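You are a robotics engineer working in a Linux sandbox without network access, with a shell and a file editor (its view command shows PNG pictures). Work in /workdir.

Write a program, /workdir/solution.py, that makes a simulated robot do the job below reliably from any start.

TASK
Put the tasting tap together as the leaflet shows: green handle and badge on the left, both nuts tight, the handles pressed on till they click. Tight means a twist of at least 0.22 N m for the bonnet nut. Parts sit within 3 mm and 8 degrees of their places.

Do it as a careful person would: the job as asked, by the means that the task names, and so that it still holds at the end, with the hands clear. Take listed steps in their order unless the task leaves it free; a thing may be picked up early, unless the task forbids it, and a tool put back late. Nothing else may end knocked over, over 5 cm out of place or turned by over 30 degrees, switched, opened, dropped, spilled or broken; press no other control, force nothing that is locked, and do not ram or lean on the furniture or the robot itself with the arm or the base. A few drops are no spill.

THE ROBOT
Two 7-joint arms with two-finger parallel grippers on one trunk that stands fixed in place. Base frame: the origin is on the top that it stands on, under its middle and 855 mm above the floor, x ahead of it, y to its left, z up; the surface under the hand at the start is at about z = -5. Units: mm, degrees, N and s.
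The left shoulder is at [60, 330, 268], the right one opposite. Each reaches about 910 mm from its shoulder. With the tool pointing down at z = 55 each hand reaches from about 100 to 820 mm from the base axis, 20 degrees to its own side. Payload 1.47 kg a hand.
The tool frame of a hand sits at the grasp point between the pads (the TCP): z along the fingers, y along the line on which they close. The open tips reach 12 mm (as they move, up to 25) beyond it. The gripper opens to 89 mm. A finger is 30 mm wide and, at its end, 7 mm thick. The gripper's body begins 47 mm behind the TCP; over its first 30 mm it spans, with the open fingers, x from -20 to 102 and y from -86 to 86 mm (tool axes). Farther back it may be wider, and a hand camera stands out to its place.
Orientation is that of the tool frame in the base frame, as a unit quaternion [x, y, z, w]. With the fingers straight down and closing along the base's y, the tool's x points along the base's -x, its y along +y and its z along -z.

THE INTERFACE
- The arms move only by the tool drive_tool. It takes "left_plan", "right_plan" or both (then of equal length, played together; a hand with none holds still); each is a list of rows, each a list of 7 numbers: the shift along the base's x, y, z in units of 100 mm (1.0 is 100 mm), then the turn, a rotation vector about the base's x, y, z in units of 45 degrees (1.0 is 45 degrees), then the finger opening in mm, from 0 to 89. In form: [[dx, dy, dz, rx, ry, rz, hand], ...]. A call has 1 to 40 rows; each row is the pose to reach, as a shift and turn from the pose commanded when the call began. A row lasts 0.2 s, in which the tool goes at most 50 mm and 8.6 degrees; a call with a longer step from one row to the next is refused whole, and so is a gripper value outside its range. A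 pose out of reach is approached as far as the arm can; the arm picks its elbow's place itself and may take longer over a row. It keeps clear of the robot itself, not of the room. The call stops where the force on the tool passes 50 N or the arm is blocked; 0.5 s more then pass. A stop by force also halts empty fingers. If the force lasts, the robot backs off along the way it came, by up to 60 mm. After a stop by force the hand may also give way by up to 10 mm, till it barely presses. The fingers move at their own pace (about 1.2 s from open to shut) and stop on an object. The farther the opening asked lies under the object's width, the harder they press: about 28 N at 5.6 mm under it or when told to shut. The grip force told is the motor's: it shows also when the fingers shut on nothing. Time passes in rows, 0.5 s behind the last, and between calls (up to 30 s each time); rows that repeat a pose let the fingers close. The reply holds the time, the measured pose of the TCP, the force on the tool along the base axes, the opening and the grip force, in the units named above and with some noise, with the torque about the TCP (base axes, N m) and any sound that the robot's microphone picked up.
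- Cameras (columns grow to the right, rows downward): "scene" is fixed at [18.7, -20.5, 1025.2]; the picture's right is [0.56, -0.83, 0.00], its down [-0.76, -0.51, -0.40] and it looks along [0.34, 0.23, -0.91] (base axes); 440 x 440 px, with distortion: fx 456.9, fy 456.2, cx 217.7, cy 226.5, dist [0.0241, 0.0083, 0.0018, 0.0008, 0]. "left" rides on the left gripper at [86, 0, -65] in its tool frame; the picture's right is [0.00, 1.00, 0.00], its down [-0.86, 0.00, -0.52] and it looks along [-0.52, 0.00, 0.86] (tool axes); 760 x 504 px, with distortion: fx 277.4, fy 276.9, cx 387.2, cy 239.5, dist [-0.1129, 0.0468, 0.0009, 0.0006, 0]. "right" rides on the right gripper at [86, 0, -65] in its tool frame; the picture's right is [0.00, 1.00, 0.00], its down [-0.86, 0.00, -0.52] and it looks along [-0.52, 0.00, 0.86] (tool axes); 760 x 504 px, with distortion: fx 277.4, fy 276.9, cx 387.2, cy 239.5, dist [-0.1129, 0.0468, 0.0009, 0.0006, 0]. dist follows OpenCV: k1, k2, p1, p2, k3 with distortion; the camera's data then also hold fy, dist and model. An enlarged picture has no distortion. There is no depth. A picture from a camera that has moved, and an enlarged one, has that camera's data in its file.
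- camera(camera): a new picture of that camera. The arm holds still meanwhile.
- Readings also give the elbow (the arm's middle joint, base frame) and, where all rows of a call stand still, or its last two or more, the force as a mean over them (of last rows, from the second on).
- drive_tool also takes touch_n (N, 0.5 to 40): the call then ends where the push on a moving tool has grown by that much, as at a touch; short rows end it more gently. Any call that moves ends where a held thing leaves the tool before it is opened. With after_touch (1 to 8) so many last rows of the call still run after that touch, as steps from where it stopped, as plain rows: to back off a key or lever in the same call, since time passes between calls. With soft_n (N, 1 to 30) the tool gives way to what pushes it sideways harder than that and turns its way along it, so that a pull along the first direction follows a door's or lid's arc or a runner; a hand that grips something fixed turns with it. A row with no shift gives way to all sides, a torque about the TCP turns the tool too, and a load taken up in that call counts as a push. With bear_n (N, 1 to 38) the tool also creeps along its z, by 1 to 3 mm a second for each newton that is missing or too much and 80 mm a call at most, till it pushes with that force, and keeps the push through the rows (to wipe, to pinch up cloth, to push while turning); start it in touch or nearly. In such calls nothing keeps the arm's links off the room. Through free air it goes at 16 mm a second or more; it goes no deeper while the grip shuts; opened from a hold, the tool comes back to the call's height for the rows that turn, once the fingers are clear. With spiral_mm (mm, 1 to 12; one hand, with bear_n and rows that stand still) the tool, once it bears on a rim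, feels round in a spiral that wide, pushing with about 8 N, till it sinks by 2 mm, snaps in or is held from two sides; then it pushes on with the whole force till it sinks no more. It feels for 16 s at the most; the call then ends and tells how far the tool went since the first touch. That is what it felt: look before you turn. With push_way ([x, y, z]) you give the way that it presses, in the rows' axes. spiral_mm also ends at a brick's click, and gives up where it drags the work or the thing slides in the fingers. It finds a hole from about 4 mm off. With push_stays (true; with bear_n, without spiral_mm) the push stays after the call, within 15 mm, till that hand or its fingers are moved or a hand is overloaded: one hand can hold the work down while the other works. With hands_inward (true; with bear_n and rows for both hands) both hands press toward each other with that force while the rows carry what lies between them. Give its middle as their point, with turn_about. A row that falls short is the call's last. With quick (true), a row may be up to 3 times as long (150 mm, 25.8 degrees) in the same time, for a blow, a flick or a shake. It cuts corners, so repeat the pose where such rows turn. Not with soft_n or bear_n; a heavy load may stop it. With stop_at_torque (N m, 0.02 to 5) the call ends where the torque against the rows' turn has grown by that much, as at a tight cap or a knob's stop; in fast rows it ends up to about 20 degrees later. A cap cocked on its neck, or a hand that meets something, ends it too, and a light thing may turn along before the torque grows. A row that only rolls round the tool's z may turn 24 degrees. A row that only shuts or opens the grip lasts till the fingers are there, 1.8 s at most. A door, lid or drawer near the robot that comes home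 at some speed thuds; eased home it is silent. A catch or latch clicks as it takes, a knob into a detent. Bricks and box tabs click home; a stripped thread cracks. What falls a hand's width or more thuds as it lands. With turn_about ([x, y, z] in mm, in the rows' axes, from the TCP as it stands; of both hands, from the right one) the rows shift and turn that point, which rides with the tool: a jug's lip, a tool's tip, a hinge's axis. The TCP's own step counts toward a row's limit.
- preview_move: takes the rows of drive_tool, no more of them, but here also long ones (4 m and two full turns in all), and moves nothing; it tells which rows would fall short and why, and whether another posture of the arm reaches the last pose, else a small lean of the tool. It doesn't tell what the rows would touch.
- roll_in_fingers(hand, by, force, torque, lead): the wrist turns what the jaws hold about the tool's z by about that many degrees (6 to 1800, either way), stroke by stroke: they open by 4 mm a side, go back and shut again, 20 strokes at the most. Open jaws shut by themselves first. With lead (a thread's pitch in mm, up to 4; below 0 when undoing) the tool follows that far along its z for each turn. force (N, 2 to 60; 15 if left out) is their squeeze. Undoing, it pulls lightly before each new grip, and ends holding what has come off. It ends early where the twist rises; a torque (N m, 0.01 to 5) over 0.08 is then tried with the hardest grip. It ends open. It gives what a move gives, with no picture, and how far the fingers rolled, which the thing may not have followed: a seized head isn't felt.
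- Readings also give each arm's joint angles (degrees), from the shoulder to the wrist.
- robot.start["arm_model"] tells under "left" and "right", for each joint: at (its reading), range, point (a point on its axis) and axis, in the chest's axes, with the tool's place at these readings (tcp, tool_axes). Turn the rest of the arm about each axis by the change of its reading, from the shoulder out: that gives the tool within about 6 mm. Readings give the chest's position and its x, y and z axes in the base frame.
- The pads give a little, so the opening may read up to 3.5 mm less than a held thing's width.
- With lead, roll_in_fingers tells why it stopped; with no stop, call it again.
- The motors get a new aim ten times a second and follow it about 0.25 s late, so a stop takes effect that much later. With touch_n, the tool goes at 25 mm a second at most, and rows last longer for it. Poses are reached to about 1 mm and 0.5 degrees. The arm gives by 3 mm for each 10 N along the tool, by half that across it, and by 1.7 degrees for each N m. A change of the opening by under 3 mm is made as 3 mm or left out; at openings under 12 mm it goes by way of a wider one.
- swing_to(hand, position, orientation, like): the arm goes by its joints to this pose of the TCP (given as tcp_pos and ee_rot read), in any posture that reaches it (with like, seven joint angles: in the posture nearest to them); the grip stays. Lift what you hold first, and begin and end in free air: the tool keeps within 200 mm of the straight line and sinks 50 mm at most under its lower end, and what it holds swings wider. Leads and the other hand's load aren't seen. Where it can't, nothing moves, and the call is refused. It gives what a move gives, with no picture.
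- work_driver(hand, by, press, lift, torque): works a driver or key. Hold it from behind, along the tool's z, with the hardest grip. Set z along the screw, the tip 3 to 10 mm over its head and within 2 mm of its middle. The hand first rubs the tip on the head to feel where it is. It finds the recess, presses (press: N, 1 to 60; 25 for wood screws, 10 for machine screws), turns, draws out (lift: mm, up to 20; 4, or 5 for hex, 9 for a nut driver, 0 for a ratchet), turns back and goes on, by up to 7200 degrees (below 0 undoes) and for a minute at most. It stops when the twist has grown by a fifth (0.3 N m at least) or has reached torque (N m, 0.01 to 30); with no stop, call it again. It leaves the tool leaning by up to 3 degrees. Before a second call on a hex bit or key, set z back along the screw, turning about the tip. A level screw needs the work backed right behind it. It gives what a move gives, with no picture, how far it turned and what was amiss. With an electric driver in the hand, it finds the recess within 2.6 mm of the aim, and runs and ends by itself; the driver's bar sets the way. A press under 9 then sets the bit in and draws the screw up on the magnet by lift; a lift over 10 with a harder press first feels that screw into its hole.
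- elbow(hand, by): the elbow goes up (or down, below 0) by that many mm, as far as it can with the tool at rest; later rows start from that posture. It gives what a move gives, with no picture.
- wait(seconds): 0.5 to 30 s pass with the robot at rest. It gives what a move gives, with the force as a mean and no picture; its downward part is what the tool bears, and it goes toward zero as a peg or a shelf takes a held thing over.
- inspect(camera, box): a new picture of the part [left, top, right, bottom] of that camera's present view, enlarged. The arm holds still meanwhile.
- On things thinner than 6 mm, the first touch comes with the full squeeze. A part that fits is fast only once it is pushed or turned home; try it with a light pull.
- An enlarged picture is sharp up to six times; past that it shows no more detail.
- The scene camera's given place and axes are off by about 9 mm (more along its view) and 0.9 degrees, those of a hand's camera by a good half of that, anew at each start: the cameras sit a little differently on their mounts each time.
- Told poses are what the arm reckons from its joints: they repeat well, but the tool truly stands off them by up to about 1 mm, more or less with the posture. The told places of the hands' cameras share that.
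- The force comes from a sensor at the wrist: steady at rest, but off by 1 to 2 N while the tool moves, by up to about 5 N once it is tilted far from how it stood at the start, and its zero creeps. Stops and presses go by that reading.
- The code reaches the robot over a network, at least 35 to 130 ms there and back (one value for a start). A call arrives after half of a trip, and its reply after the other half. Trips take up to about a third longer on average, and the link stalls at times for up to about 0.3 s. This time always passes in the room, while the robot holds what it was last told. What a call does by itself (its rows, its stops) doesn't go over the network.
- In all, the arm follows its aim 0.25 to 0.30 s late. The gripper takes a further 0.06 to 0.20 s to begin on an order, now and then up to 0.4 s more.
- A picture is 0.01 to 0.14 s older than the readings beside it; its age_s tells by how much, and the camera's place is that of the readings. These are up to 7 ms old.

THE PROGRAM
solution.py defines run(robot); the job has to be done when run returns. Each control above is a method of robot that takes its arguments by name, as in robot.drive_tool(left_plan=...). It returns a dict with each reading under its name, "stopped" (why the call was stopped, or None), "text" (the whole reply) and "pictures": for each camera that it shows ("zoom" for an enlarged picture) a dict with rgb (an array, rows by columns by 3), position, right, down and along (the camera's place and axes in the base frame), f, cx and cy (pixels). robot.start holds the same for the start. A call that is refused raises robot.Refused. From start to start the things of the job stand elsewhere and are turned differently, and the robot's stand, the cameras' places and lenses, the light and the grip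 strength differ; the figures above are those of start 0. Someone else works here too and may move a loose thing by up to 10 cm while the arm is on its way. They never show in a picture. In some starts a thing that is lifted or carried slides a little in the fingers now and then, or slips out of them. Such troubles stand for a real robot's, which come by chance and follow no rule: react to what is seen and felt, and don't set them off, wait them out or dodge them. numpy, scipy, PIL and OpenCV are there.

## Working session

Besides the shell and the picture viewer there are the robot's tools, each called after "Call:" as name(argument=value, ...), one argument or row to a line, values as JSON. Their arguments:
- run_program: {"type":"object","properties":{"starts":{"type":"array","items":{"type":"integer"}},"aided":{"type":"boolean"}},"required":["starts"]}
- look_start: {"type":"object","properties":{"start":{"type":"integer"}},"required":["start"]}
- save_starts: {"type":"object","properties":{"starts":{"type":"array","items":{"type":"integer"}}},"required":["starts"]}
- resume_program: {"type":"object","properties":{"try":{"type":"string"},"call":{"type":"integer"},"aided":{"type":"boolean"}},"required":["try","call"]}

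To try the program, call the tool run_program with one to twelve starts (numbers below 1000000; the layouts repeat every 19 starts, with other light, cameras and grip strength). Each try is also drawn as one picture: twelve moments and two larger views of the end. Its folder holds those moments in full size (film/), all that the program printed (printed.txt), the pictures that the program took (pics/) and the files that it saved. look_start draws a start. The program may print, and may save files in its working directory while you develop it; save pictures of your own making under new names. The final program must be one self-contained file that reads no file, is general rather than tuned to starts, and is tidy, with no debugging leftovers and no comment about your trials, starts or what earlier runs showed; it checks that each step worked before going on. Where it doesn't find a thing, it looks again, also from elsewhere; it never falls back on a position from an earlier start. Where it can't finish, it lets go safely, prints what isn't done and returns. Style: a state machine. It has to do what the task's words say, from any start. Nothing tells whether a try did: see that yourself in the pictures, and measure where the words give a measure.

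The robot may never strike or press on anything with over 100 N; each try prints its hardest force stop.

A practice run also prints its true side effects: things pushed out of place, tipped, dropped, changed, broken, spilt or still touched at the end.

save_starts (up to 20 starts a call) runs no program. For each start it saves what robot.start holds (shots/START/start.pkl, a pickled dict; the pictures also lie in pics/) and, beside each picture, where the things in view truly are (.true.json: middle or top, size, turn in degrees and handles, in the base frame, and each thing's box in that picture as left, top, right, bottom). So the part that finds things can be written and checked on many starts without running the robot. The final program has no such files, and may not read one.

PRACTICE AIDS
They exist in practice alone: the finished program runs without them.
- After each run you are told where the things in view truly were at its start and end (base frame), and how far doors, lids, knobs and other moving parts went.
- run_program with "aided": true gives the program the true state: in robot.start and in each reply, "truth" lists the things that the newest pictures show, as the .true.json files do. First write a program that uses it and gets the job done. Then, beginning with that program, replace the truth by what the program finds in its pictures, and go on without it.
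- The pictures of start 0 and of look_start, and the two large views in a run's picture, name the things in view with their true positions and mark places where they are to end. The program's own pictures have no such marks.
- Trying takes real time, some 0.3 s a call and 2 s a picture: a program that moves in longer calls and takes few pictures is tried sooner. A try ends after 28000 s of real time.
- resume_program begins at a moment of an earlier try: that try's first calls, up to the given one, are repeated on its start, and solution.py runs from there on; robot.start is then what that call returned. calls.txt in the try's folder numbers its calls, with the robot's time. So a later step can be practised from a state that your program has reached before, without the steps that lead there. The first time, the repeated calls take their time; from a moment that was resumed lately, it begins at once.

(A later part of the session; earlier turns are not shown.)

Call:
run_program(
  starts=[117,118,119,120,121,122,123,124,125,126,129,132],
)

```text
start 117: the program ran to its end; ended at 899 s after 484 calls; force stops 0; side effects: none; picture: runs/027_start117/film.png
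truly, at the start (base frame, mm): drip grid middle [402.0, 347.0, 24.0], turned -77.0 degrees; tap lever middle [292.0, 379.0, 46.0], turned -77.0 degrees; seal ring middle [210.0, 360.0, 24.0], turned -77.0 degrees; tap badge middle [508.0, -121.0, 41.0], turned -77.0 degrees; tap lever middle [312.0, 291.0, 46.0], turned -77.0 degrees; seal ring middle [229.0, 272.0, 24.0], turned -77.0 degrees; tap badge middle [490.0, -38.0, 41.0], turned -77.0 degrees; bonnet nut middle [299.0, -81.0, 19.0], turned -77.0 degrees; tap handle middle [414.0, -178.0, 20.0], turned -89.0 degrees; bonnet nut middle [344.0, -178.0, 19.0], turned 102.0 degrees; tap handle middle [392.0, -60.0, 51.0], turned -77.0 degrees; tap tower middle [364.0, 108.0, 111.0], turned -77.0 degrees; crown cap middle [496.0, -345.0, 273.0], turned -63.0 degrees; crown cap middle [590.0, -316.0, 273.0], turned -39.0 degrees; tap leaflet middle [584.0, 345.0, 133.0], turned -78.0 degrees; blue work board middle [359.0, 107.0, 17.0], turned -77.0 degrees
truly, at the end (base frame, mm): drip grid middle [311.0, 96.0, 36.0], turned -77.0 degrees; seal ring middle [348.0, 45.0, 204.0], turned -17.0 degrees; tap badge middle [417.0, 147.0, 231.0], turned -77.0 degrees; tap lever middle [348.0, 44.0, 206.0], turned -77.0 degrees; tap badge middle [429.0, 94.0, 231.0], turned -77.0 degrees; bonnet nut middle [322.0, 158.0, 201.0], turned -111.0 degrees; tap handle middle [322.0, 158.0, 268.0], turned 9.0 degrees; bonnet nut middle [348.0, 45.0, 201.0], turned 79.0 degrees; tap handle middle [348.0, 44.0, 268.0], turned -77.0 degrees; crown cap middle [496.0, -345.0, 273.0], turned -63.0 degrees; crown cap middle [590.0, -316.0, 273.0], turned -39.0 degrees; crown cap middle [639.0, -428.0, 273.0], turned -99.0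 degrees; ring pull middle [398.0, -420.0, 164.0], turned to -0.0 degrees (shut 0.0, open 85.0); beer bottle middle [496.0, -345.0, 137.0], turned -63.0 degrees; beer bottle middle [590.0, -316.0, 137.0], turned -39.0 degrees; tap tower middle [364.0, 108.0, 111.0], turned -77.0 degrees
truly, parts that move: ring pull turns from 0 (shut) to 85 (open) degrees: -0 at the start, -0 to -0 on the way, -0 at the end; right curtain slides from 0 (shut) to 806 (open) mm: 644.6 at the start, 644.6 to 644.6 on the way, 644.6 at the end
The tap is assembled.

start 118: the program ran to its end; ended at 1112 s after 571 calls; force stops 0; side effects: none; picture: runs/027_start118/film.png
truly, at the start (base frame, mm): drip grid middle [471.0, 302.0, 23.0], turned -87.0 degrees; tap lever middle [368.0, 352.0, 45.0], turned -87.0 degrees; seal ring middle [283.0, 348.0, 23.0], turned -87.0 degrees; tap badge middle [495.0, -177.0, 40.0], turned -87.0 degrees; tap lever middle [372.0, 262.0, 45.0], turned -87.0 degrees; seal ring middle [288.0, 258.0, 23.0], turned -87.0 degrees; tap badge middle [491.0, -92.0, 40.0], turned -87.0 degrees; bonnet nut middle [296.0, -102.0, 18.0], turned -87.0 degrees; tap handle middle [396.0, -182.0, 50.0], turned -87.0 degrees; bonnet nut middle [365.0, -274.0, 16.0], turned -164.0 degrees; tap handle middle [391.0, -97.0, 50.0], turned -87.0 degrees; tap tower middle [392.0, 73.0, 110.0], turned -87.0 degrees; tap leaflet middle [654.0, 227.0, 131.0], turned -86.0 degrees; blue work board middle [387.0, 73.0, 16.0], turned -87.0 degrees; crown cap middle [445.0, -396.0, 272.0], turned -73.0 degrees; bean packet middle [184.0, 533.0, 59.0], turned -87.0 degrees
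truly, at the end (base frame, mm): drip grid middle [337.0, 70.0, 35.0], turned -87.0 degrees; seal ring middle [365.0, 14.0, 203.0], turned -44.0 degrees; tap badge middle [451.0, 103.0, 230.0], turned -88.0 degrees; tap lever middle [365.0, 13.0, 205.0], turned -147.0 degrees; seal ring middle [359.0, 129.0, 203.0], turned -69.0 degrees; tap badge middle [453.0, 49.0, 230.0], turned 95.0 degrees; bonnet nut middle [365.0, 14.0, 200.0], turned -120.0 degrees; tap handle middle [359.0, 129.0, 267.0], turned -102.0 degrees; bonnet nut middle [359.0, 129.0, 200.0], turned -78.0 degrees; tap handle middle [365.0, 13.0, 267.0], turned -87.0 degrees; crown cap middle [445.0, -396.0, 272.0], turned -73.0 degrees; crown cap middle [542.0, -383.0, 272.0], turned -49.0 degrees; crown cap middle [480.0, -528.0, 272.0], turned -95.0 degrees; crown cap middle [572.0, -502.0, 272.0], turned -109.0 degrees; crown cap middle [651.0, -448.0, 272.0], turned -75.0 degrees; ring pull middle [336.0, -453.0, 162.0], turned to -0.0 degrees (shut 0.0, open 85.0)
truly, parts that move: ring pull turns from 0 (shut) to 85 (open) degrees: -0 at the start, -0 to -0 on the way, -0 at the end; right curtain slides from 0 (shut) to 806 (open) mm: 644.6 at the start, 644.6 to 644.6 on the way, 644.6 at the end
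GRASP: the white badge didn't come along
GRASP: the fingers missed the white badge
APPROACH: the white badge is out of reach
APPROACH: the white badge is out of reach
The tap is assembled.

start 119: the program ran to its end; ended at 933 s after 473 calls; force stops 0; side effects: none; picture: runs/027_start119/film.png
truly, at the start (base frame, mm): drip grid middle [424.0, 312.0, 21.0], turned -82.0 degrees; tap lever middle [317.0, 352.0, 44.0], turned -82.0 degrees; seal ring middle [233.0, 340.0, 21.0], turned -82.0 degrees; tap badge middle [493.0, -163.0, 39.0], turned -82.0 degrees; tap lever middle [330.0, 263.0, 44.0], turned -82.0 degrees; seal ring middle [246.0, 251.0, 21.0], turned -82.0 degrees; tap badge middle [481.0, -79.0, 39.0], turned -82.0 degrees; bonnet nut middle [291.0, -81.0, 16.0], turned 28.0 degrees; tap handle middle [382.0, -161.0, 18.0], turned 15.0 degrees; bonnet nut middle [334.0, -217.0, 16.0], turned -98.0 degrees; tap handle middle [382.0, -93.0, 48.0], turned -82.0 degrees; tap tower middle [367.0, 77.0, 108.0], turned -82.0 degrees; crown cap middle [463.0, -385.0, 271.0], turned -68.0 degrees; crown cap middle [559.0, -363.0, 271.0], turned -44.0 degrees; blue work board middle [362.0, 76.0, 15.0], turned -82.0 degrees; beer bottle middle [463.0, -385.0, 135.0], turned -68.0 degrees
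truly, at the end (base frame, mm): drip grid middle [312.0, 68.0, 33.0], turned -82.0 degrees; tap lever middle [329.0, 130.0, 204.0], turned -142.0 degrees; tap badge middle [423.0, 112.0, 229.0], turned -82.0 degrees; tap lever middle [346.0, 14.0, 204.0], turned -157.0 degrees; seal ring middle [346.0, 15.0, 201.0], turned -21.0 degrees; tap badge middle [431.0, 58.0, 229.0], turned -82.0 degrees; bonnet nut middle [329.0, 130.0, 198.0], turned -8.0 degrees; tap handle middle [329.0, 130.0, 265.0], turned -83.0 degrees; bonnet nut middle [346.0, 15.0, 198.0], turned -28.0 degrees; tap handle middle [346.0, 14.0, 265.0], turned -81.0 degrees; crown cap middle [463.0, -385.0, 271.0], turned -68.0 degrees; crown cap middle [559.0, -363.0, 271.0], turned -44.0 degrees; crown cap middle [674.0, -418.0, 271.0], turned -70.0 degrees; ring pull middle [360.0, -452.0, 161.0], turned to -0.0 degrees (shut 0.0, open 85.0); beer bottle middle [463.0, -385.0, 135.0], turned -68.0 degrees; beer bottle middle [559.0, -363.0, 135.0], turned -44.0 degrees
truly, parts that move: ring pull turns from 0 (shut) to 85 (open) degrees: -0 at the start, -0 to -0 on the way, -0 at the end; right curtain slides from 0 (shut) to 806 (open) mm: 644.6 at the start, 644.6 to 644.6 on the way, 644.6 at the end
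The tap is assembled.

start 120: the program ran to its end; ended at 870 s after 485 calls; force stops 0; side effects: none; picture: runs/027_start120/film.png
truly, at the start (base frame, mm): drip grid middle [425.0, 315.0, 24.0], turned -81.0 degrees; tap lever middle [317.0, 353.0, 46.0], turned -81.0 degrees; seal ring middle [233.0, 340.0, 24.0], turned -81.0 degrees; tap badge middle [501.0, -159.0, 41.0], turned -81.0 degrees; tap lever middle [331.0, 264.0, 46.0], turned -81.0 degrees; seal ring middle [248.0, 251.0, 24.0], turned -81.0 degrees; tap badge middle [487.0, -75.0, 41.0], turned -81.0 degrees; bonnet nut middle [326.0, -108.0, 19.0], turned -168.0 degrees; tap handle middle [402.0, -175.0, 51.0], turned -81.0 degrees; bonnet nut middle [361.0, -262.0, 19.0], turned 126.0 degrees; tap handle middle [389.0, -91.0, 51.0], turned -81.0 degrees; tap tower middle [371.0, 78.0, 111.0], turned -81.0 degrees; crown cap middle [474.0, -382.0, 273.0], turned -67.0 degrees; crown cap middle [570.0, -359.0, 273.0], turned -43.0 degrees; tap leaflet middle [611.0, 284.0, 132.0], turned -83.0 degrees; blue work board middle [367.0, 77.0, 17.0], turned -81.0 degrees
truly, at the end (base frame, mm): drip grid middle [317.0, 69.0, 36.0], turned -81.0 degrees; tap lever middle [332.0, 130.0, 206.0], turned -140.0 degrees; tap badge middle [426.0, 114.0, 231.0], turned -81.0 degrees; tap lever middle [351.0, 16.0, 206.0], turned -81.0 degrees; tap badge middle [435.0, 61.0, 231.0], turned -81.0 degrees; bonnet nut middle [333.0, 130.0, 200.0], turned 172.0 degrees; tap handle middle [332.0, 130.0, 268.0], turned -96.0 degrees; bonnet nut middle [351.0, 16.0, 200.0], turned -159.0 degrees; tap handle middle [351.0, 16.0, 268.0], turned -81.0 degrees; crown cap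 middle [474.0, -382.0, 273.0], turned -67.0 degrees; crown cap middle [524.0, -510.0, 273.0], turned -89.0 degrees; ring pull middle [372.0, -451.0, 163.0], turned to -0.0 degrees (shut 0.0, open 85.0); beer bottle middle [474.0, -382.0, 137.0], turned -67.0 degrees; beer bottle middle [570.0, -359.0, 137.0], turned -43.0 degrees; tap tower middle [371.0, 78.0, 111.0], turned -81.0 degrees; right curtain middle [90.0, 644.0, 358.0], slid to 644.6 (shut 0.0, open 806.0)
truly, parts that move: ring pull turns from 0 (shut) to 85 (open) degrees: -0 at the start, -0 to -0 on the way, -0 at the end; right curtain slides from 0 (shut) to 806 (open) mm: 644.6 at the start, 644.6 to 644.6 on the way, 644.6 at the end
The tap is assembled.

start 121: the program ran to its end; ended at 963 s after 487 calls; force stops 0; side effects: none; picture: runs/027_start121/film.png
truly, at the start (base frame, mm): drip grid middle [381.0, 452.0, 14.0], turned -81.0 degrees; tap lever middle [273.0, 490.0, 37.0], turned -81.0 degrees; seal ring middle [190.0, 476.0, 14.0], turned -81.0 degrees; tap badge middle [459.0, -22.0, 32.0], turned -81.0 degrees; tap lever middle [288.0, 401.0, 37.0], turned -81.0 degrees; seal ring middle [204.0, 387.0, 14.0], turned -81.0 degrees; tap badge middle [445.0, 62.0, 32.0], turned -81.0 degrees; bonnet nut middle [273.0, 60.0, 9.0], turned 39.0 degrees; tap handle middle [357.0, -61.0, 11.0], turned 63.0 degrees; bonnet nut middle [295.0, -94.0, 9.0], turned -84.0 degrees; tap handle middle [365.0, 72.0, 11.0], turned -167.0 degrees; crown cap middle [433.0, -245.0, 264.0], turned -67.0 degrees; crown cap middle [482.0, -373.0, 264.0], turned -89.0 degrees; ring pull middle [330.0, -314.0, 154.0], turned to -0.0 degrees (shut 0.0, open 85.0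); ring pull middle [324.0, -413.0, 154.0], turned to -0.0 degrees (shut 0.0, open 85.0); crown cap middle [528.0, -221.0, 264.0], turned -43.0 degrees
truly, at the end (base frame, mm): drip grid middle [274.0, 205.0, 26.0], turned -80.0 degrees; seal ring middle [309.0, 153.0, 194.0], turned -50.0 degrees; tap badge middle [383.0, 251.0, 222.0], turned -81.0 degrees; tap lever middle [309.0, 153.0, 197.0], turned -96.0 degrees; seal ring middle [289.0, 267.0, 194.0], turned -98.0 degrees; tap badge middle [392.0, 198.0, 222.0], turned -81.0 degrees; bonnet nut middle [289.0, 267.0, 191.0], turned 21.0 degrees; tap handle middle [289.0, 268.0, 259.0], turned -93.0 degrees; bonnet nut middle [308.0, 153.0, 191.0], turned -71.0 degrees; tap handle middle [309.0, 153.0, 259.0], turned -108.0 degrees; crown cap middle [433.0, -245.0, 264.0], turned -67.0 degrees; beer bottle middle [433.0, -245.0, 128.0], turned -67.0 degrees; beer bottle middle [528.0, -221.0, 128.0], turned -43.0 degrees; tap tower middle [329.0, 215.0, 101.0], turned -81.0 degrees; right curtain middle [45.0, 780.0, 349.0], slid to 644.6 (shut 0.0, open 806.0); wheat beer can middle [331.0, -314.0, 74.0], turned -93.0 degrees
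truly, parts that move: ring pull turns from 0 (shut) to 85 (open) degrees: -0 at the start, -0 to -0 on the way, -0 at the end; ring pull turns from 0 (shut) to 85 (open) degrees: -0 at the start, -0 to -0 on the way, -0 at the end; right curtain slides from 0 (shut) to 806 (open) mm: 644.6 at the start, 644.6 to 644.6 on the way, 644.6 at the end; ring pull turns from 0 (shut) to 85 (open) degrees: -0 at the start, -0 to -0 on the way, -0 at the end
The tap is assembled.

start 122: the program ran to its end; ended at 1050 s after 524 calls; force stops 0; side effects: none; picture: runs/027_start122/film.png
truly, at the start (base frame, mm): drip grid middle [514.0, 245.0, 14.0], turned -96.0 degrees; tap lever middle [419.0, 309.0, 37.0], turned -96.0 degrees; seal ring middle [335.0, 318.0, 14.0], turned -96.0 degrees; tap badge middle [467.0, -233.0, 32.0], turned -96.0 degrees; tap lever middle [411.0, 220.0, 37.0], turned -96.0 degrees; seal ring middle [326.0, 228.0, 14.0], turned -96.0 degrees; tap badge middle [475.0, -148.0, 32.0], turned -96.0 degrees; bonnet nut middle [299.0, -125.0, 9.0], turned 69.0 degrees; tap handle middle [392.0, -244.0, 11.0], turned 89.0 degrees; bonnet nut middle [296.0, -237.0, 9.0], turned -18.0 degrees; tap handle middle [408.0, -141.0, 11.0], turned 111.0 degrees; crown cap middle [384.0, -442.0, 264.0], turned -82.0 degrees; tap tower middle [402.0, 30.0, 101.0], turned -96.0 degrees; crown cap middle [482.0, -443.0, 264.0], turned -58.0 degrees; tap leaflet middle [681.0, 165.0, 123.0], turned -98.0 degrees; blue work board middle [397.0, 30.0, 8.0], turned -96.0 degrees
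truly, at the end (base frame, mm): drip grid middle [347.0, 35.0, 26.0], turned -96.0 degrees; tap lever middle [378.0, 90.0, 197.0], turned -156.0 degrees; tap badge middle [464.0, 50.0, 222.0], turned -95.0 degrees; tap lever middle [366.0, -25.0, 197.0], turned -112.0 degrees; tap badge middle [459.0, -4.0, 222.0], turned -96.0 degrees; bonnet nut middle [378.0, 90.0, 191.0], turned 36.0 degrees; tap handle middle [378.0, 90.0, 258.0], turned -129.0 degrees; bonnet nut middle [366.0, -25.0, 191.0], turned -53.0 degrees; tap handle middle [366.0, -25.0, 258.0], turned -99.0 degrees; crown cap middle [384.0, -442.0, 264.0], turned -82.0 degrees; crown cap middle [482.0, -443.0, 264.0], turned -58.0 degrees; beer bottle middle [384.0, -442.0, 128.0], turned -82.0 degrees; beer bottle middle [482.0, -443.0, 128.0], turned -58.0 degrees; tap tower middle [402.0, 29.0, 101.0], turned -96.0 degrees; right curtain middle [273.0, 648.0, 349.0], slid to 644.6 (shut 0.0, open 806.0); tap leaflet middle [681.0, 165.0, 123.0], turned -98.0 degrees
truly, parts that move: ring pull turns from 0 (shut) to 85 (open) degrees: -0 at the start, -0 to -0 on the way, -0 at the end; right curtain slides from 0 (shut) to 806 (open) mm: 644.6 at the start, 644.6 to 644.6 on the way, 644.6 at the end
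The tap is assembled.

start 123: the program ran to its end; ended at 1100 s after 523 calls; force stops 0; side effects: none; picture: runs/027_start123/film.png
truly, at the start (base frame, mm): drip grid middle [451.0, 237.0, 23.0], turned -97.0 degrees; tap lever middle [358.0, 304.0, 45.0], turned -97.0 degrees; seal ring middle [274.0, 315.0, 23.0], turned -97.0 degrees; tap badge middle [390.0, -239.0, 40.0], turned -97.0 degrees; tap lever middle [347.0, 215.0, 45.0], turned -97.0 degrees; seal ring middle [263.0, 226.0, 23.0], turned -97.0 degrees; tap badge middle [400.0, -155.0, 40.0], turned -97.0 degrees; bonnet nut middle [207.0, -130.0, 18.0], turned -97.0 degrees; tap handle middle [326.0, -246.0, 19.0], turned 8.0 degrees; bonnet nut middle [197.0, -279.0, 18.0], turned -110.0 degrees; tap handle middle [313.0, -116.0, 19.0], turned 18.0 degrees; tap tower middle [333.0, 25.0, 110.0], turned -97.0 degrees; blue work board middle [328.0, 26.0, 16.0], turned -97.0 degrees; beer bottle middle [399.0, -450.0, 136.0], turned -59.0 degrees; beer bottle middle [301.0, -446.0, 136.0], turned -83.0 degrees; tap leaflet middle [609.0, 176.0, 131.0], turned -97.0 degrees
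truly, at the end (base frame, mm): drip grid middle [278.0, 32.0, 35.0], turned -97.0 degrees; tap lever middle [310.0, 86.0, 205.0], turned -143.0 degrees; seal ring middle [296.0, -28.0, 203.0], turned -105.0 degrees; tap badge middle [396.0, 44.0, 230.0], turned -97.0 degrees; tap lever middle [295.0, -29.0, 205.0], turned -156.0 degrees; tap badge middle [375.0, -117.0, 12.0], turned 171.0 degrees; bonnet nut middle [310.0, 86.0, 200.0], turned -134.0 degrees; tap handle middle [327.0, -250.0, 19.0], turned -69.0 degrees; bonnet nut middle [296.0, -29.0, 200.0], turned -153.0 degrees; tap handle middle [310.0, -119.0, 19.0], turned -56.0 degrees; beer bottle middle [301.0, -446.0, 136.0], turned -83.0 degrees; beer bottle middle [399.0, -450.0, 136.0], turned -59.0 degrees; tap leaflet middle [609.0, 176.0, 131.0], turned -97.0 degrees; tap tower middle [333.0, 25.0, 110.0], turned -97.0 degrees; right curtain middle [222.0, 647.0, 358.0], slid to 644.6 (shut 0.0, open 806.0); wheat beer can middle [185.0, -483.0, 82.0], turned -109.0 degrees
truly, parts that move: right curtain slides from 0 (shut) to 806 (open) mm: 644.6 at the start, 644.6 to 644.6 on the way, 644.6 at the end; ring pull turns from 0 (shut) to 85 (open) degrees: -0 at the start, -0 to -0 on the way, -0 at the end
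GRASP: the white badge didn't come along
APPROACH: the white badge is out of reach
APPROACH: the white badge is out of reach
APPROACH: the white badge is out of reach
APPROACH: the white badge is out of reach
APPROACH: the white badge is out of reach
APPROACH: the white badge is out of reach
APPROACH: the white badge is out of reach
APPROACH: the white badge is out of reach
APPROACH: the white badge is out of reach
APPROACH: the white badge is out of reach
Not done: white badge, green handle, white handle

start 124: the program ran to its end; ended at 978 s after 488 calls; force stops 0; side effects: none; picture: runs/027_start124/film.png
truly, at the start (base frame, mm): drip grid middle [494.0, 321.0, 15.0], turned -90.0 degrees; tap lever middle [394.0, 376.0, 37.0], turned -90.0 degrees; seal ring middle [309.0, 376.0, 15.0], turned -90.0 degrees; tap badge middle [492.0, -159.0, 32.0], turned -90.0 degrees; tap lever middle [394.0, 286.0, 37.0], turned -90.0 degrees; seal ring middle [309.0, 286.0, 15.0], turned -90.0 degrees; tap badge middle [492.0, -74.0, 32.0], turned -90.0 degrees; bonnet nut middle [293.0, -58.0, 10.0], turned 81.0 degrees; tap handle middle [387.0, -184.0, 11.0], turned -56.0 degrees; bonnet nut middle [289.0, -175.0, 10.0], turned -104.0 degrees; tap handle middle [372.0, -53.0, 11.0], turned 95.0 degrees; crown cap middle [429.0, -375.0, 264.0], turned -76.0 degrees; tap tower middle [403.0, 96.0, 102.0], turned -90.0 degrees; crown cap middle [527.0, -367.0, 264.0], turned -52.0 degrees; blue work board middle [398.0, 96.0, 8.0], turned -90.0 degrees; beer bottle middle [429.0, -375.0, 128.0], turned -76.0 degrees
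truly, at the end (base frame, mm): drip grid middle [348.0, 96.0, 27.0], turned -90.0 degrees; seal ring middle [373.0, 38.0, 195.0], turned 167.0 degrees; tap badge middle [463.0, 122.0, 222.0], turned -90.0 degrees; tap lever middle [373.0, 38.0, 197.0], turned -90.0 degrees; tap badge middle [463.0, 68.0, 222.0], turned -90.0 degrees; bonnet nut middle [373.0, 154.0, 192.0], turned 47.0 degrees; tap handle middle [373.0, 154.0, 259.0], turned -124.0 degrees; bonnet nut middle [373.0, 38.0, 192.0], turned -151.0 degrees; tap handle middle [373.0, 38.0, 259.0], turned -72.0 degrees; ring pull middle [317.0, -426.0, 154.0], turned to -0.0 degrees (shut 0.0, open 85.0); beer bottle middle [429.0, -375.0, 128.0], turned -76.0 degrees; beer bottle middle [527.0, -367.0, 128.0], turned -52.0 degrees; tap tower middle [403.0, 96.0, 102.0], turned -90.0 degrees; right curtain middle [217.0, 700.0, 350.0], slid to 644.6 (shut 0.0, open 806.0); tap leaflet middle [673.0, 258.0, 123.0], turned -91.0 degrees; wheat beer can middle [318.0, -426.0, 74.0], turned -102.0 degrees
truly, parts that move: ring pull turns from 0 (shut) to 85 (open) degrees: -0 at the start, -0 to -0 on the way, -0 at the end; right curtain slides from 0 (shut) to 806 (open) mm: 644.6 at the start, 644.6 to 644.6 on the way, 644.6 at the end
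The tap is assembled.

start 125: the program ran to its end; ended at 896 s after 482 calls; force stops 0; side effects: none; picture: runs/027_start125/film.png
truly, at the start (base frame, mm): drip grid middle [442.0, 321.0, 16.0], turned -83.0 degrees; tap lever middle [336.0, 364.0, 38.0], turned -83.0 degrees; seal ring middle [252.0, 354.0, 16.0], turned -83.0 degrees; tap badge middle [499.0, -156.0, 33.0], turned -83.0 degrees; tap lever middle [347.0, 274.0, 38.0], turned -83.0 degrees; seal ring middle [263.0, 264.0, 16.0], turned -83.0 degrees; tap badge middle [489.0, -71.0, 33.0], turned -83.0 degrees; bonnet nut middle [295.0, -94.0, 11.0], turned -83.0 degrees; tap handle middle [480.0, -262.0, 9.0], turned -23.0 degrees; bonnet nut middle [382.0, -224.0, 11.0], turned -40.0 degrees; tap handle middle [390.0, -83.0, 43.0], turned -83.0 degrees; crown cap middle [464.0, -377.0, 265.0], turned -69.0 degrees; tap tower middle [379.0, 87.0, 103.0], turned -83.0 degrees; crown cap middle [560.0, -358.0, 265.0], turned -45.0 degrees; tap leaflet middle [622.0, 285.0, 124.0], turned -85.0 degrees; blue work board middle [375.0, 86.0, 9.0], turned -83.0 degrees
truly, at the end (base frame, mm): drip grid middle [325.0, 80.0, 28.0], turned -83.0 degrees; seal ring middle [357.0, 26.0, 195.0], turned 157.0 degrees; tap badge middle [436.0, 120.0, 223.0], turned -83.0 degrees; tap lever middle [356.0, 25.0, 198.0], turned -143.0 degrees; seal ring middle [343.0, 141.0, 195.0], turned -72.0 degrees; tap badge middle [442.0, 68.0, 223.0], turned -83.0 degrees; bonnet nut middle [343.0, 141.0, 192.0], turned -117.0 degrees; tap handle middle [342.0, 140.0, 260.0], turned -110.0 degrees; bonnet nut middle [357.0, 26.0, 192.0], turned 14.0 degrees; tap handle middle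 [356.0, 25.0, 260.0], turned -83.0 degrees; crown cap middle [464.0, -377.0, 265.0], turned -69.0 degrees; crown cap middle [560.0, -358.0, 265.0], turned -45.0 degrees; crown cap middle [508.0, -507.0, 265.0], turned -91.0 degrees; crown cap middle [597.0, -474.0, 265.0], turned -105.0 degrees; crown cap middle [673.0, -415.0, 265.0], turned -71.0 degrees; ring pull middle [358.0, -442.0, 155.0], turned to -0.0 degrees (shut 0.0, open 85.0)
truly, parts that move: ring pull turns from 0 (shut) to 85 (open) degrees: -0 at the start, -0 to -0 on the way, -0 at the end; right curtain slides from 0 (shut) to 806 (open) mm: 644.6 at the start, 644.6 to 644.6 on the way, 644.6 at the end
The tap is assembled.

start 126: the program ran to its end; ended at 919 s after 495 calls; force stops 0; side effects: none; picture: runs/027_start126/film.png
truly, at the start (base frame, mm): drip grid middle [456.0, 252.0, 21.0], turned -97.0 degrees; tap lever middle [364.0, 319.0, 43.0], turned -97.0 degrees; seal ring middle [279.0, 330.0, 21.0], turned -97.0 degrees; tap badge middle [397.0, -224.0, 38.0], turned -97.0 degrees; tap lever middle [353.0, 230.0, 43.0], turned -97.0 degrees; seal ring middle [268.0, 240.0, 21.0], turned -97.0 degrees; tap badge middle [408.0, -140.0, 38.0], turned -97.0 degrees; bonnet nut middle [214.0, -116.0, 16.0], turned -97.0 degrees; tap handle middle [298.0, -212.0, 48.0], turned -97.0 degrees; bonnet nut middle [263.0, -304.0, 13.0], turned 61.0 degrees; tap handle middle [308.0, -127.0, 48.0], turned -97.0 degrees; tap tower middle [339.0, 40.0, 108.0], turned -97.0 degrees; crown cap middle [310.0, -431.0, 270.0], turned -83.0 degrees; crown cap middle [408.0, -435.0, 270.0], turned -59.0 degrees; blue work board middle [334.0, 41.0, 14.0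], turned -97.0 degrees; beer bottle middle [310.0, -431.0, 134.0], turned -83.0 degrees
truly, at the end (base frame, mm): drip grid middle [285.0, 47.0, 33.0], turned -97.0 degrees; tap lever middle [317.0, 102.0, 203.0], turned -142.0 degrees; seal ring middle [303.0, -13.0, 201.0], turned -66.0 degrees; tap badge middle [403.0, 59.0, 228.0], turned -97.0 degrees; tap lever middle [303.0, -14.0, 203.0], turned -173.0 degrees; seal ring middle [318.0, 102.0, 201.0], turned -81.0 degrees; tap badge middle [396.0, 6.0, 228.0], turned -97.0 degrees; bonnet nut middle [317.0, 102.0, 198.0], turned -115.0 degrees; tap handle middle [317.0, 102.0, 265.0], turned -112.0 degrees; bonnet nut middle [302.0, -13.0, 198.0], turned -29.0 degrees; tap handle middle [303.0, -14.0, 265.0], turned -67.0 degrees; crown cap middle [310.0, -431.0, 270.0], turned -83.0 degrees; crown cap middle [408.0, -435.0, 270.0], turned -59.0 degrees; crown cap middle [321.0, -568.0, 270.0], turned -105.0 degrees; crown cap middle [416.0, -557.0, 270.0], turned -119.0 degrees; crown cap middle [504.0, -518.0, 270.0], turned -85.0 degrees
truly, parts that move: right curtain slides from 0 (shut) to 806 (open) mm: 644.6 at the start, 644.6 to 644.6 on the way, 644.6 at the end; ring pull turns from 0 (shut) to 85 (open) degrees: -0 at the start, -0 to -0 on the way, -0 at the end
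GRASP: the left bonnet nut is no longer where it was
The tap is assembled.

start 129: the program ran to its end; ended at 1013 s after 511 calls; force stops 0; side effects: none; picture: runs/027_start129/film.png
truly, at the start (base frame, mm): drip grid middle [398.0, 325.0, 17.0], turned -85.0 degrees; tap lever middle [293.0, 370.0, 40.0], turned -85.0 degrees; seal ring middle [208.0, 362.0, 17.0], turned -85.0 degrees; tap badge middle [443.0, -153.0, 34.0], turned -85.0 degrees; tap lever middle [301.0, 281.0, 40.0], turned -85.0 degrees; seal ring middle [217.0, 273.0, 17.0], turned -85.0 degrees; tap badge middle [435.0, -68.0, 34.0], turned -85.0 degrees; bonnet nut middle [280.0, -64.0, 12.0], turned 151.0 degrees; tap handle middle [431.0, -313.0, 5.0], turned 102.0 degrees; bonnet nut middle [278.0, -226.0, 12.0], turned -69.0 degrees; tap handle middle [349.0, -64.0, 14.0], turned -74.0 degrees; tap tower middle [329.0, 93.0, 104.0], turned -85.0 degrees; crown cap middle [402.0, -374.0, 266.0], turned -71.0 degrees; crown cap middle [498.0, -356.0, 266.0], turned -47.0 degrees; blue work board middle [324.0, 92.0, 11.0], turned -85.0 degrees; beer bottle middle [402.0, -374.0, 130.0], turned -71.0 degrees
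truly, at the end (base frame, mm): drip grid middle [274.0, 87.0, 29.0], turned -85.0 degrees; tap lever middle [294.0, 148.0, 200.0], turned -143.0 degrees; seal ring middle [305.0, 33.0, 197.0], turned -55.0 degrees; tap badge middle [386.0, 125.0, 224.0], turned -85.0 degrees; tap lever middle [305.0, 32.0, 200.0], turned -85.0 degrees; seal ring middle [295.0, 148.0, 197.0], turned -73.0 degrees; tap badge middle [392.0, 71.0, 224.0], turned -85.0 degrees; bonnet nut middle [294.0, 147.0, 194.0], turned 118.0 degrees; tap handle middle [294.0, 148.0, 261.0], turned -117.0 degrees; bonnet nut middle [305.0, 32.0, 194.0], turned -2.0 degrees; tap handle middle [305.0, 32.0, 261.0], turned -36.0 degrees; crown cap middle [402.0, -374.0, 266.0], turned -70.0 degrees; crown cap middle [498.0, -356.0, 266.0], turned -47.0 degrees; crown cap middle [443.0, -505.0, 266.0], turned -93.0 degrees; crown cap middle [533.0, -474.0, 266.0], turned -107.0 degrees; crown cap middle [610.0, -417.0, 266.0], turned -73.0 degrees
truly, parts that move: right curtain slides from 0 (shut) to 806 (open) mm: 644.6 at the start, 644.6 to 644.6 on the way, 644.6 at the end; ring pull turns from 0 (shut) to 85 (open) degrees: -0 at the start, -0 to -0 on the way, -0 at the end
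The tap is assembled.

start 132: the program ran to its end; ended at 878 s after 481 calls; force stops 0; side effects: none; picture: runs/027_start132/film.png
truly, at the start (base frame, mm): drip grid middle [388.0, 407.0, 19.0], turned -79.0 degrees; tap lever middle [280.0, 441.0, 41.0], turned -79.0 degrees; seal ring middle [196.0, 425.0, 19.0], turned -79.0 degrees; tap badge middle [482.0, -64.0, 36.0], turned -79.0 degrees; tap lever middle [297.0, 353.0, 41.0], turned -79.0 degrees; seal ring middle [214.0, 337.0, 19.0], turned -79.0 degrees; tap badge middle [465.0, 20.0, 36.0], turned -79.0 degrees; bonnet nut middle [311.0, -13.0, 14.0], turned -8.0 degrees; tap handle middle [471.0, -135.0, 15.0], turned -136.0 degrees; bonnet nut middle [338.0, -175.0, 14.0], turned 63.0 degrees; tap handle middle [367.0, 0.0, 46.0], turned -79.0 degrees; tap leaflet middle [558.0, 400.0, 127.0], turned -79.0 degrees; tap tower middle [344.0, 169.0, 106.0], turned -79.0 degrees; crown cap middle [464.0, -288.0, 268.0], turned -65.0 degrees; crown cap middle [558.0, -261.0, 268.0], turned -41.0 degrees; blue work board middle [339.0, 168.0, 12.0], turned -79.0 degrees
truly, at the end (base frame, mm): drip grid middle [290.0, 158.0, 31.0], turned -79.0 degrees; tap lever middle [303.0, 220.0, 201.0], turned -78.0 degrees; seal ring middle [326.0, 106.0, 198.0], turned -70.0 degrees; tap badge middle [398.0, 207.0, 226.0], turned -79.0 degrees; tap lever middle [326.0, 106.0, 201.0], turned -78.0 degrees; seal ring middle [303.0, 220.0, 198.0], turned -67.0 degrees; tap badge middle [408.0, 154.0, 226.0], turned -79.0 degrees; bonnet nut middle [303.0, 220.0, 195.0], turned 50.0 degrees; tap handle middle [303.0, 220.0, 263.0], turned -16.0 degrees; bonnet nut middle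 [326.0, 106.0, 195.0], turned 132.0 degrees; tap handle middle [326.0, 106.0, 263.0], turned -79.0 degrees; crown cap middle [464.0, -288.0, 268.0], turned -65.0 degrees; crown cap middle [558.0, -261.0, 268.0], turned -41.0 degrees; crown cap middle [518.0, -414.0, 268.0], turned -87.0 degrees; crown cap middle [604.0, -374.0, 268.0], turned -101.0 degrees; crown cap middle [675.0, -309.0, 268.0], turned -67.0 degrees
truly, parts that move: ring pull turns from 0 (shut) to 85 (open) degrees: -0 at the start, -0 to -0 on the way, -0 at the end; right curtain slides from 0 (shut) to 806 (open) mm: 644.6 at the start, 644.6 to 644.6 on the way, 644.6 at the end
The tap is assembled.
```

```bash
cd /workdir; ls runs/027_start123 runs/027_start123/film; head -c 600 runs/027_start123/calls.txt; grep -n -i -E "left the|stopp|thud|slid" runs/027_start123/calls.txt | tail -20 | cut -c1-300; tail -130 runs/027_start123/calls.txt | head -50 | cut -c1-200
```

```text
runs/027_start123:
calls.txt
film
film.png
pics
printed.txt
solution.py

runs/027_start123/film:
00_0s.png
01_39s.png
02_69s.png
03_106s.png
04_161s.png
05_228s.png
06_292s.png
07_407s.png
08_660s.png
09_869s.png
10_968s.png
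11_1100s.png
1 0.1 s camera
2 1.1 s wait
3 1.2 s camera
4 2.2 s wait
5 2.3 s camera
6 4.4 s drive_tool
7 10.2 s swing_to
8 11.8 s drive_tool
9 17.4 s swing_to
10 18.4 s wait
11 18.5 s camera
12 19.5 s wait
13 19.6 s camera
14 21.2 s swing_to
15 26.5 s swing_to
16 27.5 s wait
17 27.6 s inspect
18 33.4 s swing_to
19 34.4 s wait
20 34.5 s inspect
21 36.8 s drive_tool
22 38.6 s swing_to
23 40.4 s drive_tool
24 41.5 s wait
25 41.5 s inspect
26 43.7 s swing_to
27 44.8 s wait
28 44.8 s inspect
29 50.9 s swing_to
30 51.9 s wait
31 52.0 s inspect
32 53.9 s swing_to
33 55.0 s wait
34 55.0 s camera
35 59.5 s swing_to394 785.4 s inspect
395 785.6 s inspect
396 788.4 s inspect
397 798.7 s inspect
398 803.8 s drive_tool
399 804.8 s wait
400 804.9 s camera
401 805.1 s inspect
402 805.3 s inspect
403 806.2 s inspect
404 810.3 s inspect
405 810.5 s inspect
406 810.8 s inspect
407 811.3 s inspect
408 821.4 s inspect
409 826.1 s drive_tool
410 828.4 s swing_to
411 829.4 s wait
412 829.5 s camera
413 829.7 s inspect
414 829.9 s inspect
415 830.6 s inspect
416 833.1 s inspect
417 833.3 s inspect
418 833.5 s inspect
419 838.9 s inspect
420 848.6 s inspect
421 855.8 s drive_tool
422 860.2 s swing_to
423 861.8 s drive_tool
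424 862.9 s wait
425 862.9 s inspect
426 868.8 s drive_tool
427 869.9 s drive_tool
428 870.9 s drive_tool
429 872.2 s drive_tool
430 876.5 s swing_to
431 877.6 s wait
432 877.6 s camera
433 877.8 s inspect
434 878.0 s inspect
435 878.7 s inspect
436 882.2 s inspect
437 882.4 s inspect
438 882.6 s inspect
439 885.3 s inspect
440 887.0 s inspect
441 894.4 s inspect
442 899.4 s drive_tool
443 900.5 s drive_tool
```

View /workdir/runs/027_start123/film.png

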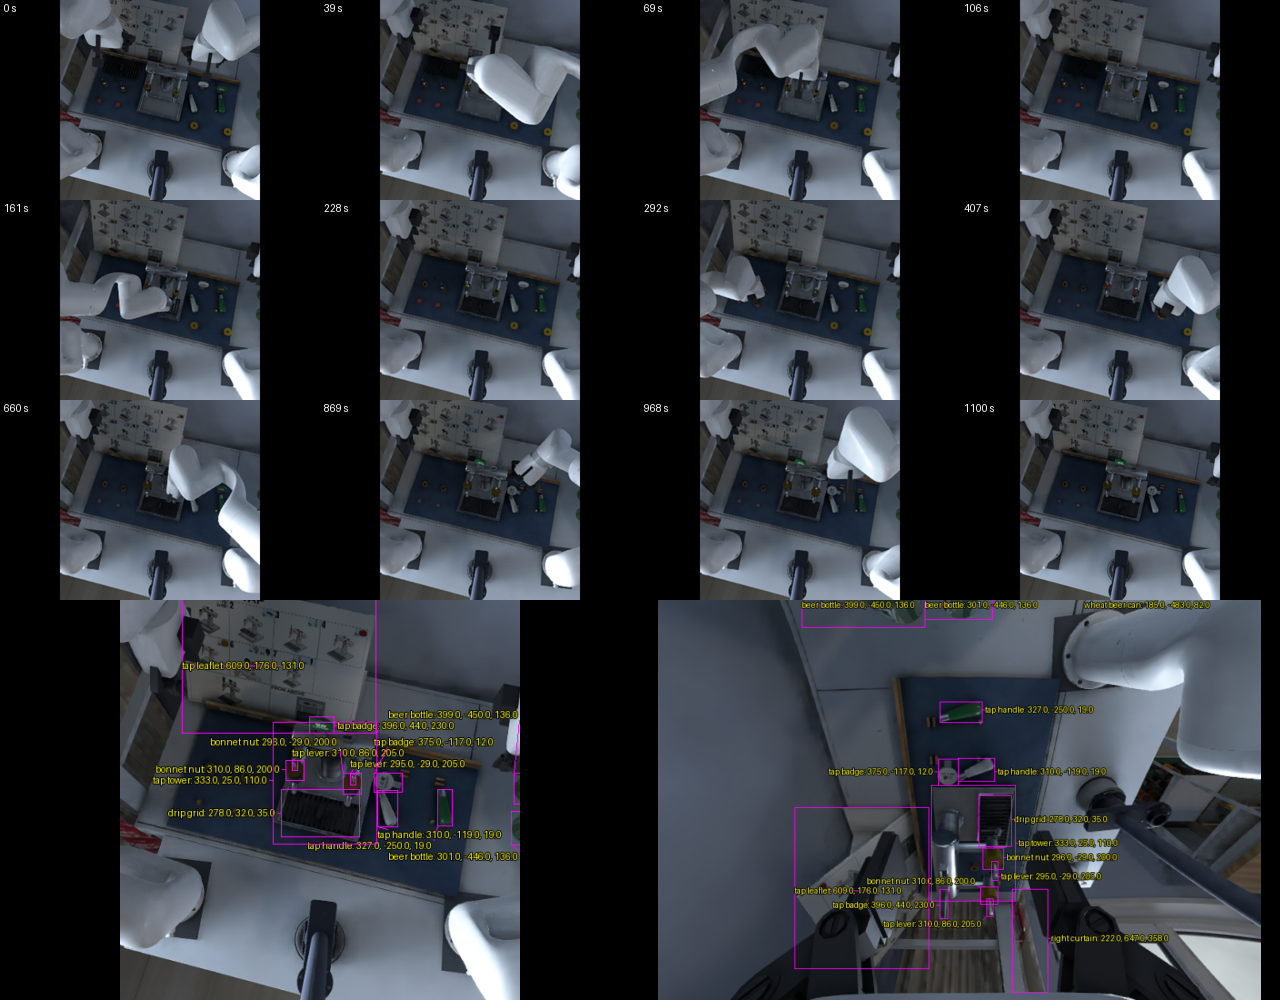

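```bash
cd /workdir && sed -n 360,395p runs/027_start123/calls.txt | tr '\n' ';'; echo; sed -n 420,523p runs/027_start123/calls.txt | tr '\n' ';' | sed 's/ s / /g'; echo; ls runs/027_start123/pics | grep png | tail -100 | tr '\n' ' '; cat dev/mont.py 2>/dev/null || cat mont.py; cat dev/shim.py
```

```text
360 738.0 s inspect;361 740.5 s swing_to;362 741.6 s wait;363 741.7 s camera;364 741.9 s inspect;365 742.2 s inspect;366 743.4 s inspect;367 747.6 s inspect;368 748.0 s inspect;369 754.2 s drive_tool;370 755.3 s drive_tool;371 756.6 s swing_to;372 759.4 s drive_tool;373 760.5 s wait;374 760.5 s inspect;375 763.1 s drive_tool;376 764.1 s wait;377 764.1 s inspect;378 766.7 s drive_tool;379 768.5 s drive_tool;380 769.5 s drive_tool;381 771.3 s drive_tool;382 772.3 s drive_tool;383 773.3 s drive_tool;384 774.4 s drive_tool;385 776.2 s drive_tool;386 777.1 s drive_tool;387 778.7 s swing_to;388 779.7 s wait;389 779.8 s camera;390 780.0 s inspect;391 780.2 s inspect;392 781.1 s inspect;393 785.2 s inspect;394 785.4 s inspect;395 785.6 s inspect;
420 848.6 inspect;421 855.8 drive_tool;422 860.2 swing_to;423 861.8 drive_tool;424 862.9 wait;425 862.9 inspect;426 868.8 drive_tool;427 869.9 drive_tool;428 870.9 drive_tool;429 872.2 drive_tool;430 876.5 swing_to;431 877.6 wait;432 877.6 camera;433 877.8 inspect;434 878.0 inspect;435 878.7 inspect;436 882.2 inspect;437 882.4 inspect;438 882.6 inspect;439 885.3 inspect;440 887.0 inspect;441 894.4 inspect;442 899.4 drive_tool;443 900.5 drive_tool;444 903.1 swing_to;445 906.1 drive_tool;446 907.2 wait;447 907.2 inspect;448 912.3 drive_tool;449 913.4 drive_tool;450 914.4 drive_tool;451 915.7 drive_tool;452 921.7 swing_to;453 922.8 wait;454 922.8 camera;455 923.0 inspect;456 927.5 inspect;457 927.7 inspect;458 928.0 inspect;459 935.6 inspect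;460 943.4 inspect;461 943.6 inspect;462 949.0 drive_tool;463 950.1 wait;464 950.1 camera;465 950.4 inspect;466 955.2 inspect;467 955.4 inspect;468 955.6 inspect;469 960.9 inspect;470 968.4 inspect;471 973.0 drive_tool;472 978.8 swing_to;473 979.8 wait;474 979.9 camera;475 980.1 inspect;476 980.3 inspect;477 981.0 inspect;478 984.6 inspect;479 984.8 inspect;480 985.0 inspect;481 992.4 inspect;482 1002.4 inspect;483 1007.4 drive_tool;484 1008.4 wait;485 1008.5 camera;486 1008.6 inspect;487 1008.9 inspect;488 1009.8 inspect;489 1013.5 inspect;490 1013.7 inspect;491 1013.9 inspect;492 1015.1 inspect;493 1024.8 inspect;494 1029.7 drive_tool;495 1030.8 wait;496 1030.8 camera;497 1031.0 inspect;498 1031.2 inspect;499 1032.1 inspect;500 1035.7 inspect;501 1035.9 inspect;502 1036.1 inspect;503 1039.3 inspect;504 1049.0 inspect;505 1054.5 drive_tool;506 1056.7 swing_to;507 1057.8 wait;508 1057.8 camera;509 1058.0 inspect;510 1058.2 inspect;511 1059.1 inspect;512 1062.9 inspect;513 1071.4 inspect;514 1071.6 inspect;515 1074.2 inspect;516 1076.0 inspect;517 1084.0 inspect;518 1088.6 swing_to;519 1090.2 drive_tool;520 1092.5 drive_tool;521 1095.3 drive_tool;522 1097.6 drive_tool;523 1100.0 drive_tool;
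405_zoom.png 408_right.png 409_zoom.png 410_zoom.png 411_zoom.png 412_zoom.png 413_zoom.png 419_zoom.png 422_zoom.png 435_right.png 436_zoom.png 437_zoom.png 438_zoom.png 439_zoom.png 440_zoom.png 441_zoom.png 442_zoom.png 443_zoom.png 446_right.png 447_zoom.png 448_zoom.png 449_zoom.png 450_zoom.png 451_zoom.png 452_zoom.png 453_zoom.png 454_zoom.png 459_right.png 460_zoom.png 461_zoom.png 462_zoom.png 463_zoom.png 464_zoom.png 465_zoom.png 466_zoom.png 467_zoom.png 472_zoom.png 480_right.png 481_zoom.png 482_zoom.png 483_zoom.png 484_zoom.png 485_zoom.png 486_zoom.png 487_zoom.png 488_zoom.png 489_zoom.png 495_zoom.png 503_right.png 504_zoom.png 505_zoom.png 506_zoom.png 507_zoom.png 508_zoom.png 509_zoom.png 510_zoom.png 513_right.png 514_zoom.png 515_zoom.png 516_zoom.png 517_zoom.png 518_zoom.png 519_zoom.png 524_right.png 525_zoom.png 526_zoom.png 527_zoom.png 528_zoom.png 529_zoom.png 530_zoom.png 531_zoom.png 532_zoom.png 535_right.png 536_zoom.png 537_zoom.png 538_zoom.png 539_zoom.png 540_zoom.png 541_zoom.png 542_zoom.png 543_zoom.png 547_right.png 548_zoom.png 549_zoom.png 550_zoom.png 551_zoom.png 552_zoom.png 553_zoom.png 554_zoom.png 555_zoom.png 559_right.png 560_zoom.png 561_zoom.png 562_zoom.png 563_zoom.png 564_zoom.png 565_zoom.png 566_zoom.png 567_zoom.png 568_zoom.png import sys
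from PIL import Image
import numpy as np
def mont(out,files,cols=2,scale=1.0,gain=True):
    ims=[]
    for f in files:
        im=Image.open(f).convert('RGB') if isinstance(f,str) else Image.fromarray(f)
        a=np.asarray(im).astype(float)
        if gain:
            a=np.clip(a/max(np.percentile(a,99.5),1),0,1)**0.8*255
        im=Image.fromarray(a.astype(np.uint8))
        if scale!=1: im=im.resize((int(im.width*scale),int(im.height*scale)),Image.LANCZOS)
        ims.append(im)
    w=max(i.width for i in ims);h=max(i.height for i in ims)
    W=Image.new('RGB',(w*cols,h*((len(ims)+cols-1)//cols)))
    for i,im in enumerate(ims): W.paste(im,(i%cols*w,i//cols*h))
    W.save(out)
if __name__=='__main__':
    mont(sys.argv[1],sys.argv[4:],int(sys.argv[2]),float(sys.argv[3]))


# ================= DEV SHIM
import pickle, time, traceback
np.set_printoptions(precision=1, suppress=True, linewidth=220)
class _D: pass
D = _D(); D.n = 0; D.t = 0.0; D.events = []; D.truth = []; D.job = None; D.f = None
def log(*a):
    if D.f is None: D.f = open('log.txt', 'w')
    print(f'[{D.n} {D.t:.0f}s]', *a, file=D.f, flush=True)
def _name(sh):
    for k, v in globals().items():
        if v is sh: return k
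        if k in ('HANDLES', 'BADGES'):
            for c, s in v.items():
                if s is sh: return k[:-1] + '_' + c
    return '?'
def _rel(m, arm=None):
    r = inv((arm or D.job.arm).tower) @ m
    return f'({r[0,3]:.1f},{r[1,3]:.1f},{r[2,3]:.1f} tilt {angle(r[:3,2],UP):.1f}@{heading(r[:3,2]):.0f} x@{heading(r[:3,0]):.0f})'
class _Proxy:
    def __init__(s, r): s._r = r; s.start = r.start; s.Refused = r.Refused
    def __getattr__(s, k):
        f = getattr(s._r, k)
        def g(**kw):
            try: o = f(**kw)
            except s.Refused as e:
                log('REFUSED', k, str(e)[:300]); raise
            D.n += 1; D.t = o.get('time_s', D.t)
            for p in (o.get('pictures') or {}).values(): p['n'] = D.n; p['side'] = kw.get('camera')
            if o.get('truth') and o.get('pictures'): D.truth = o['truth']; D.events.append(('truth', D.n, o['truth']))
            if 'left_tcp_pos' in o and (k != 'wait' or o.get('heard')):
                h = kw.get('hand') or ('left' if 'left_plan' in kw else 'right'); a = D.job.arms[h]
                m = twist([*o[h + '_tcp_pos'], *Rotation.from_quat(o[h + '_ee_rot']).as_rotvec(degrees=True)])
                extra = [l for l in o['text'].split('\n') if not l.startswith(('left', 'right', 'chest', 'time', 'truth')) and l.strip()]
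                opts = {x: y for x, y in kw.items() if x not in ('left_plan', 'right_plan', 'hand', 'position', 'orientation', 'like')}
                log('   ', k[:5], h[0], _rel(m @ turn(x=180), a), 'q', np.rint(o[h + '_joint angles']).astype(int), 'F', np.array(o[h + '_ft_force']), 'w', o[h + '_width'], opts or '',
                    ('dq %.0f' % np.abs(np.array(kw['like']) - o[h + '_joint angles']).max()) if 'like' in kw else '', ' | '.join(extra)[:400])
            return o
        return g
_fit = Fitter.fit
def _logged_fit(self, *a_):
    r = _fit(self, *a_); v = self.view; guess = self.pose(np.zeros(6)); a = D.job.arms.get(v.picture.get('side'), D.job.arm)
    D.events.append(('fit', v.picture.get('n'), dict(shape=_name(self.shape), guess=guess, sigma=self.sigma, pivot=self.pivot, pose=r.pose, edges=r.edges, colour=r.colour, state=D.state, first=any(np.allclose(guess, g) for g in D.guesses),
        tool=v.tool, width=v.width, mount=inv(v.told) @ v.pose, tower=a.tower, side=a.side, cam={k: x for k, x in v.picture.items() if k != 'rgb'})))
    if D.state not in ('find', 'grasp'): log('  fit', _name(self.shape), _rel(r.pose, a), 'moved', place(inv(a.tower) @ r.pose) - place(inv(a.tower) @ guess), f'e{r.edges:.2f} c{r.colour:.2f} s{r.score:.2f}')
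    return r
Fitter.fit = _logged_fit
D.guesses = []; _part = Closeup.part
def _logged_part(self):
    D.guesses = [g.pose for g in self.guesses]; p = _part(self); g = self.guesses[0]
    D.events.append(('part', self.view.picture.get('n'), p and (p.pose, p.sigma, p.score)))
    if p: log('  seen', _name(self.shape), _rel(p.pose), 'HRA'[(IN_HOLDER, RESTING, ANYHOW).index(p.sigma)], 's%.2f' % p.score)
    else: log('  fit', _name(self.shape), _rel(g.pose), 'none')
    return p
Closeup.part = _logged_part
def _wrap_state(name):
    f = getattr(Job, name)
    def g(self):
        D.state = name; c = time.process_time()
        log('STATE', name, self.todo[0].name if self.todo else '')
        try: return f(self)
        except Exception as e:
            log('TROUBLE', name, self.todo[0].name if self.todo else '', repr(e)); raise
        finally:
            if time.process_time() - c > 4: log('  cpu %.0f' % (time.process_time() - c))
    setattr(Job, name, g)
def _save():
    D.events.append(('end', D.n, {h: dict(mount=a.mount, tower=a.tower) for h, a in D.job.arms.items()}))
    pickle.dump(D.events, open('events.pkl', 'wb'))
def run(robot):
    for s in State:
        if hasattr(Job, s.name.lower()): _wrap_state(s.name.lower())
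    D.events.append(('truth', 0, robot.start.get('truth'))); D.state = ''; t0 = time.time()
    D.job = Job(_Proxy(robot))
    try: D.job.run()
    except Exception:
        log(traceback.format_exc()); raise
    finally:
        for h, a in D.job.arms.items(): log(h, 'mount', step_between(EYE, a.mount).round(2).tolist(), 'tower', step_between(EYE, a.tower).round(2).tolist())
        log('END real %.0f cpu %.0f' % (time.time() - t0, time.process_time())); _save()
```

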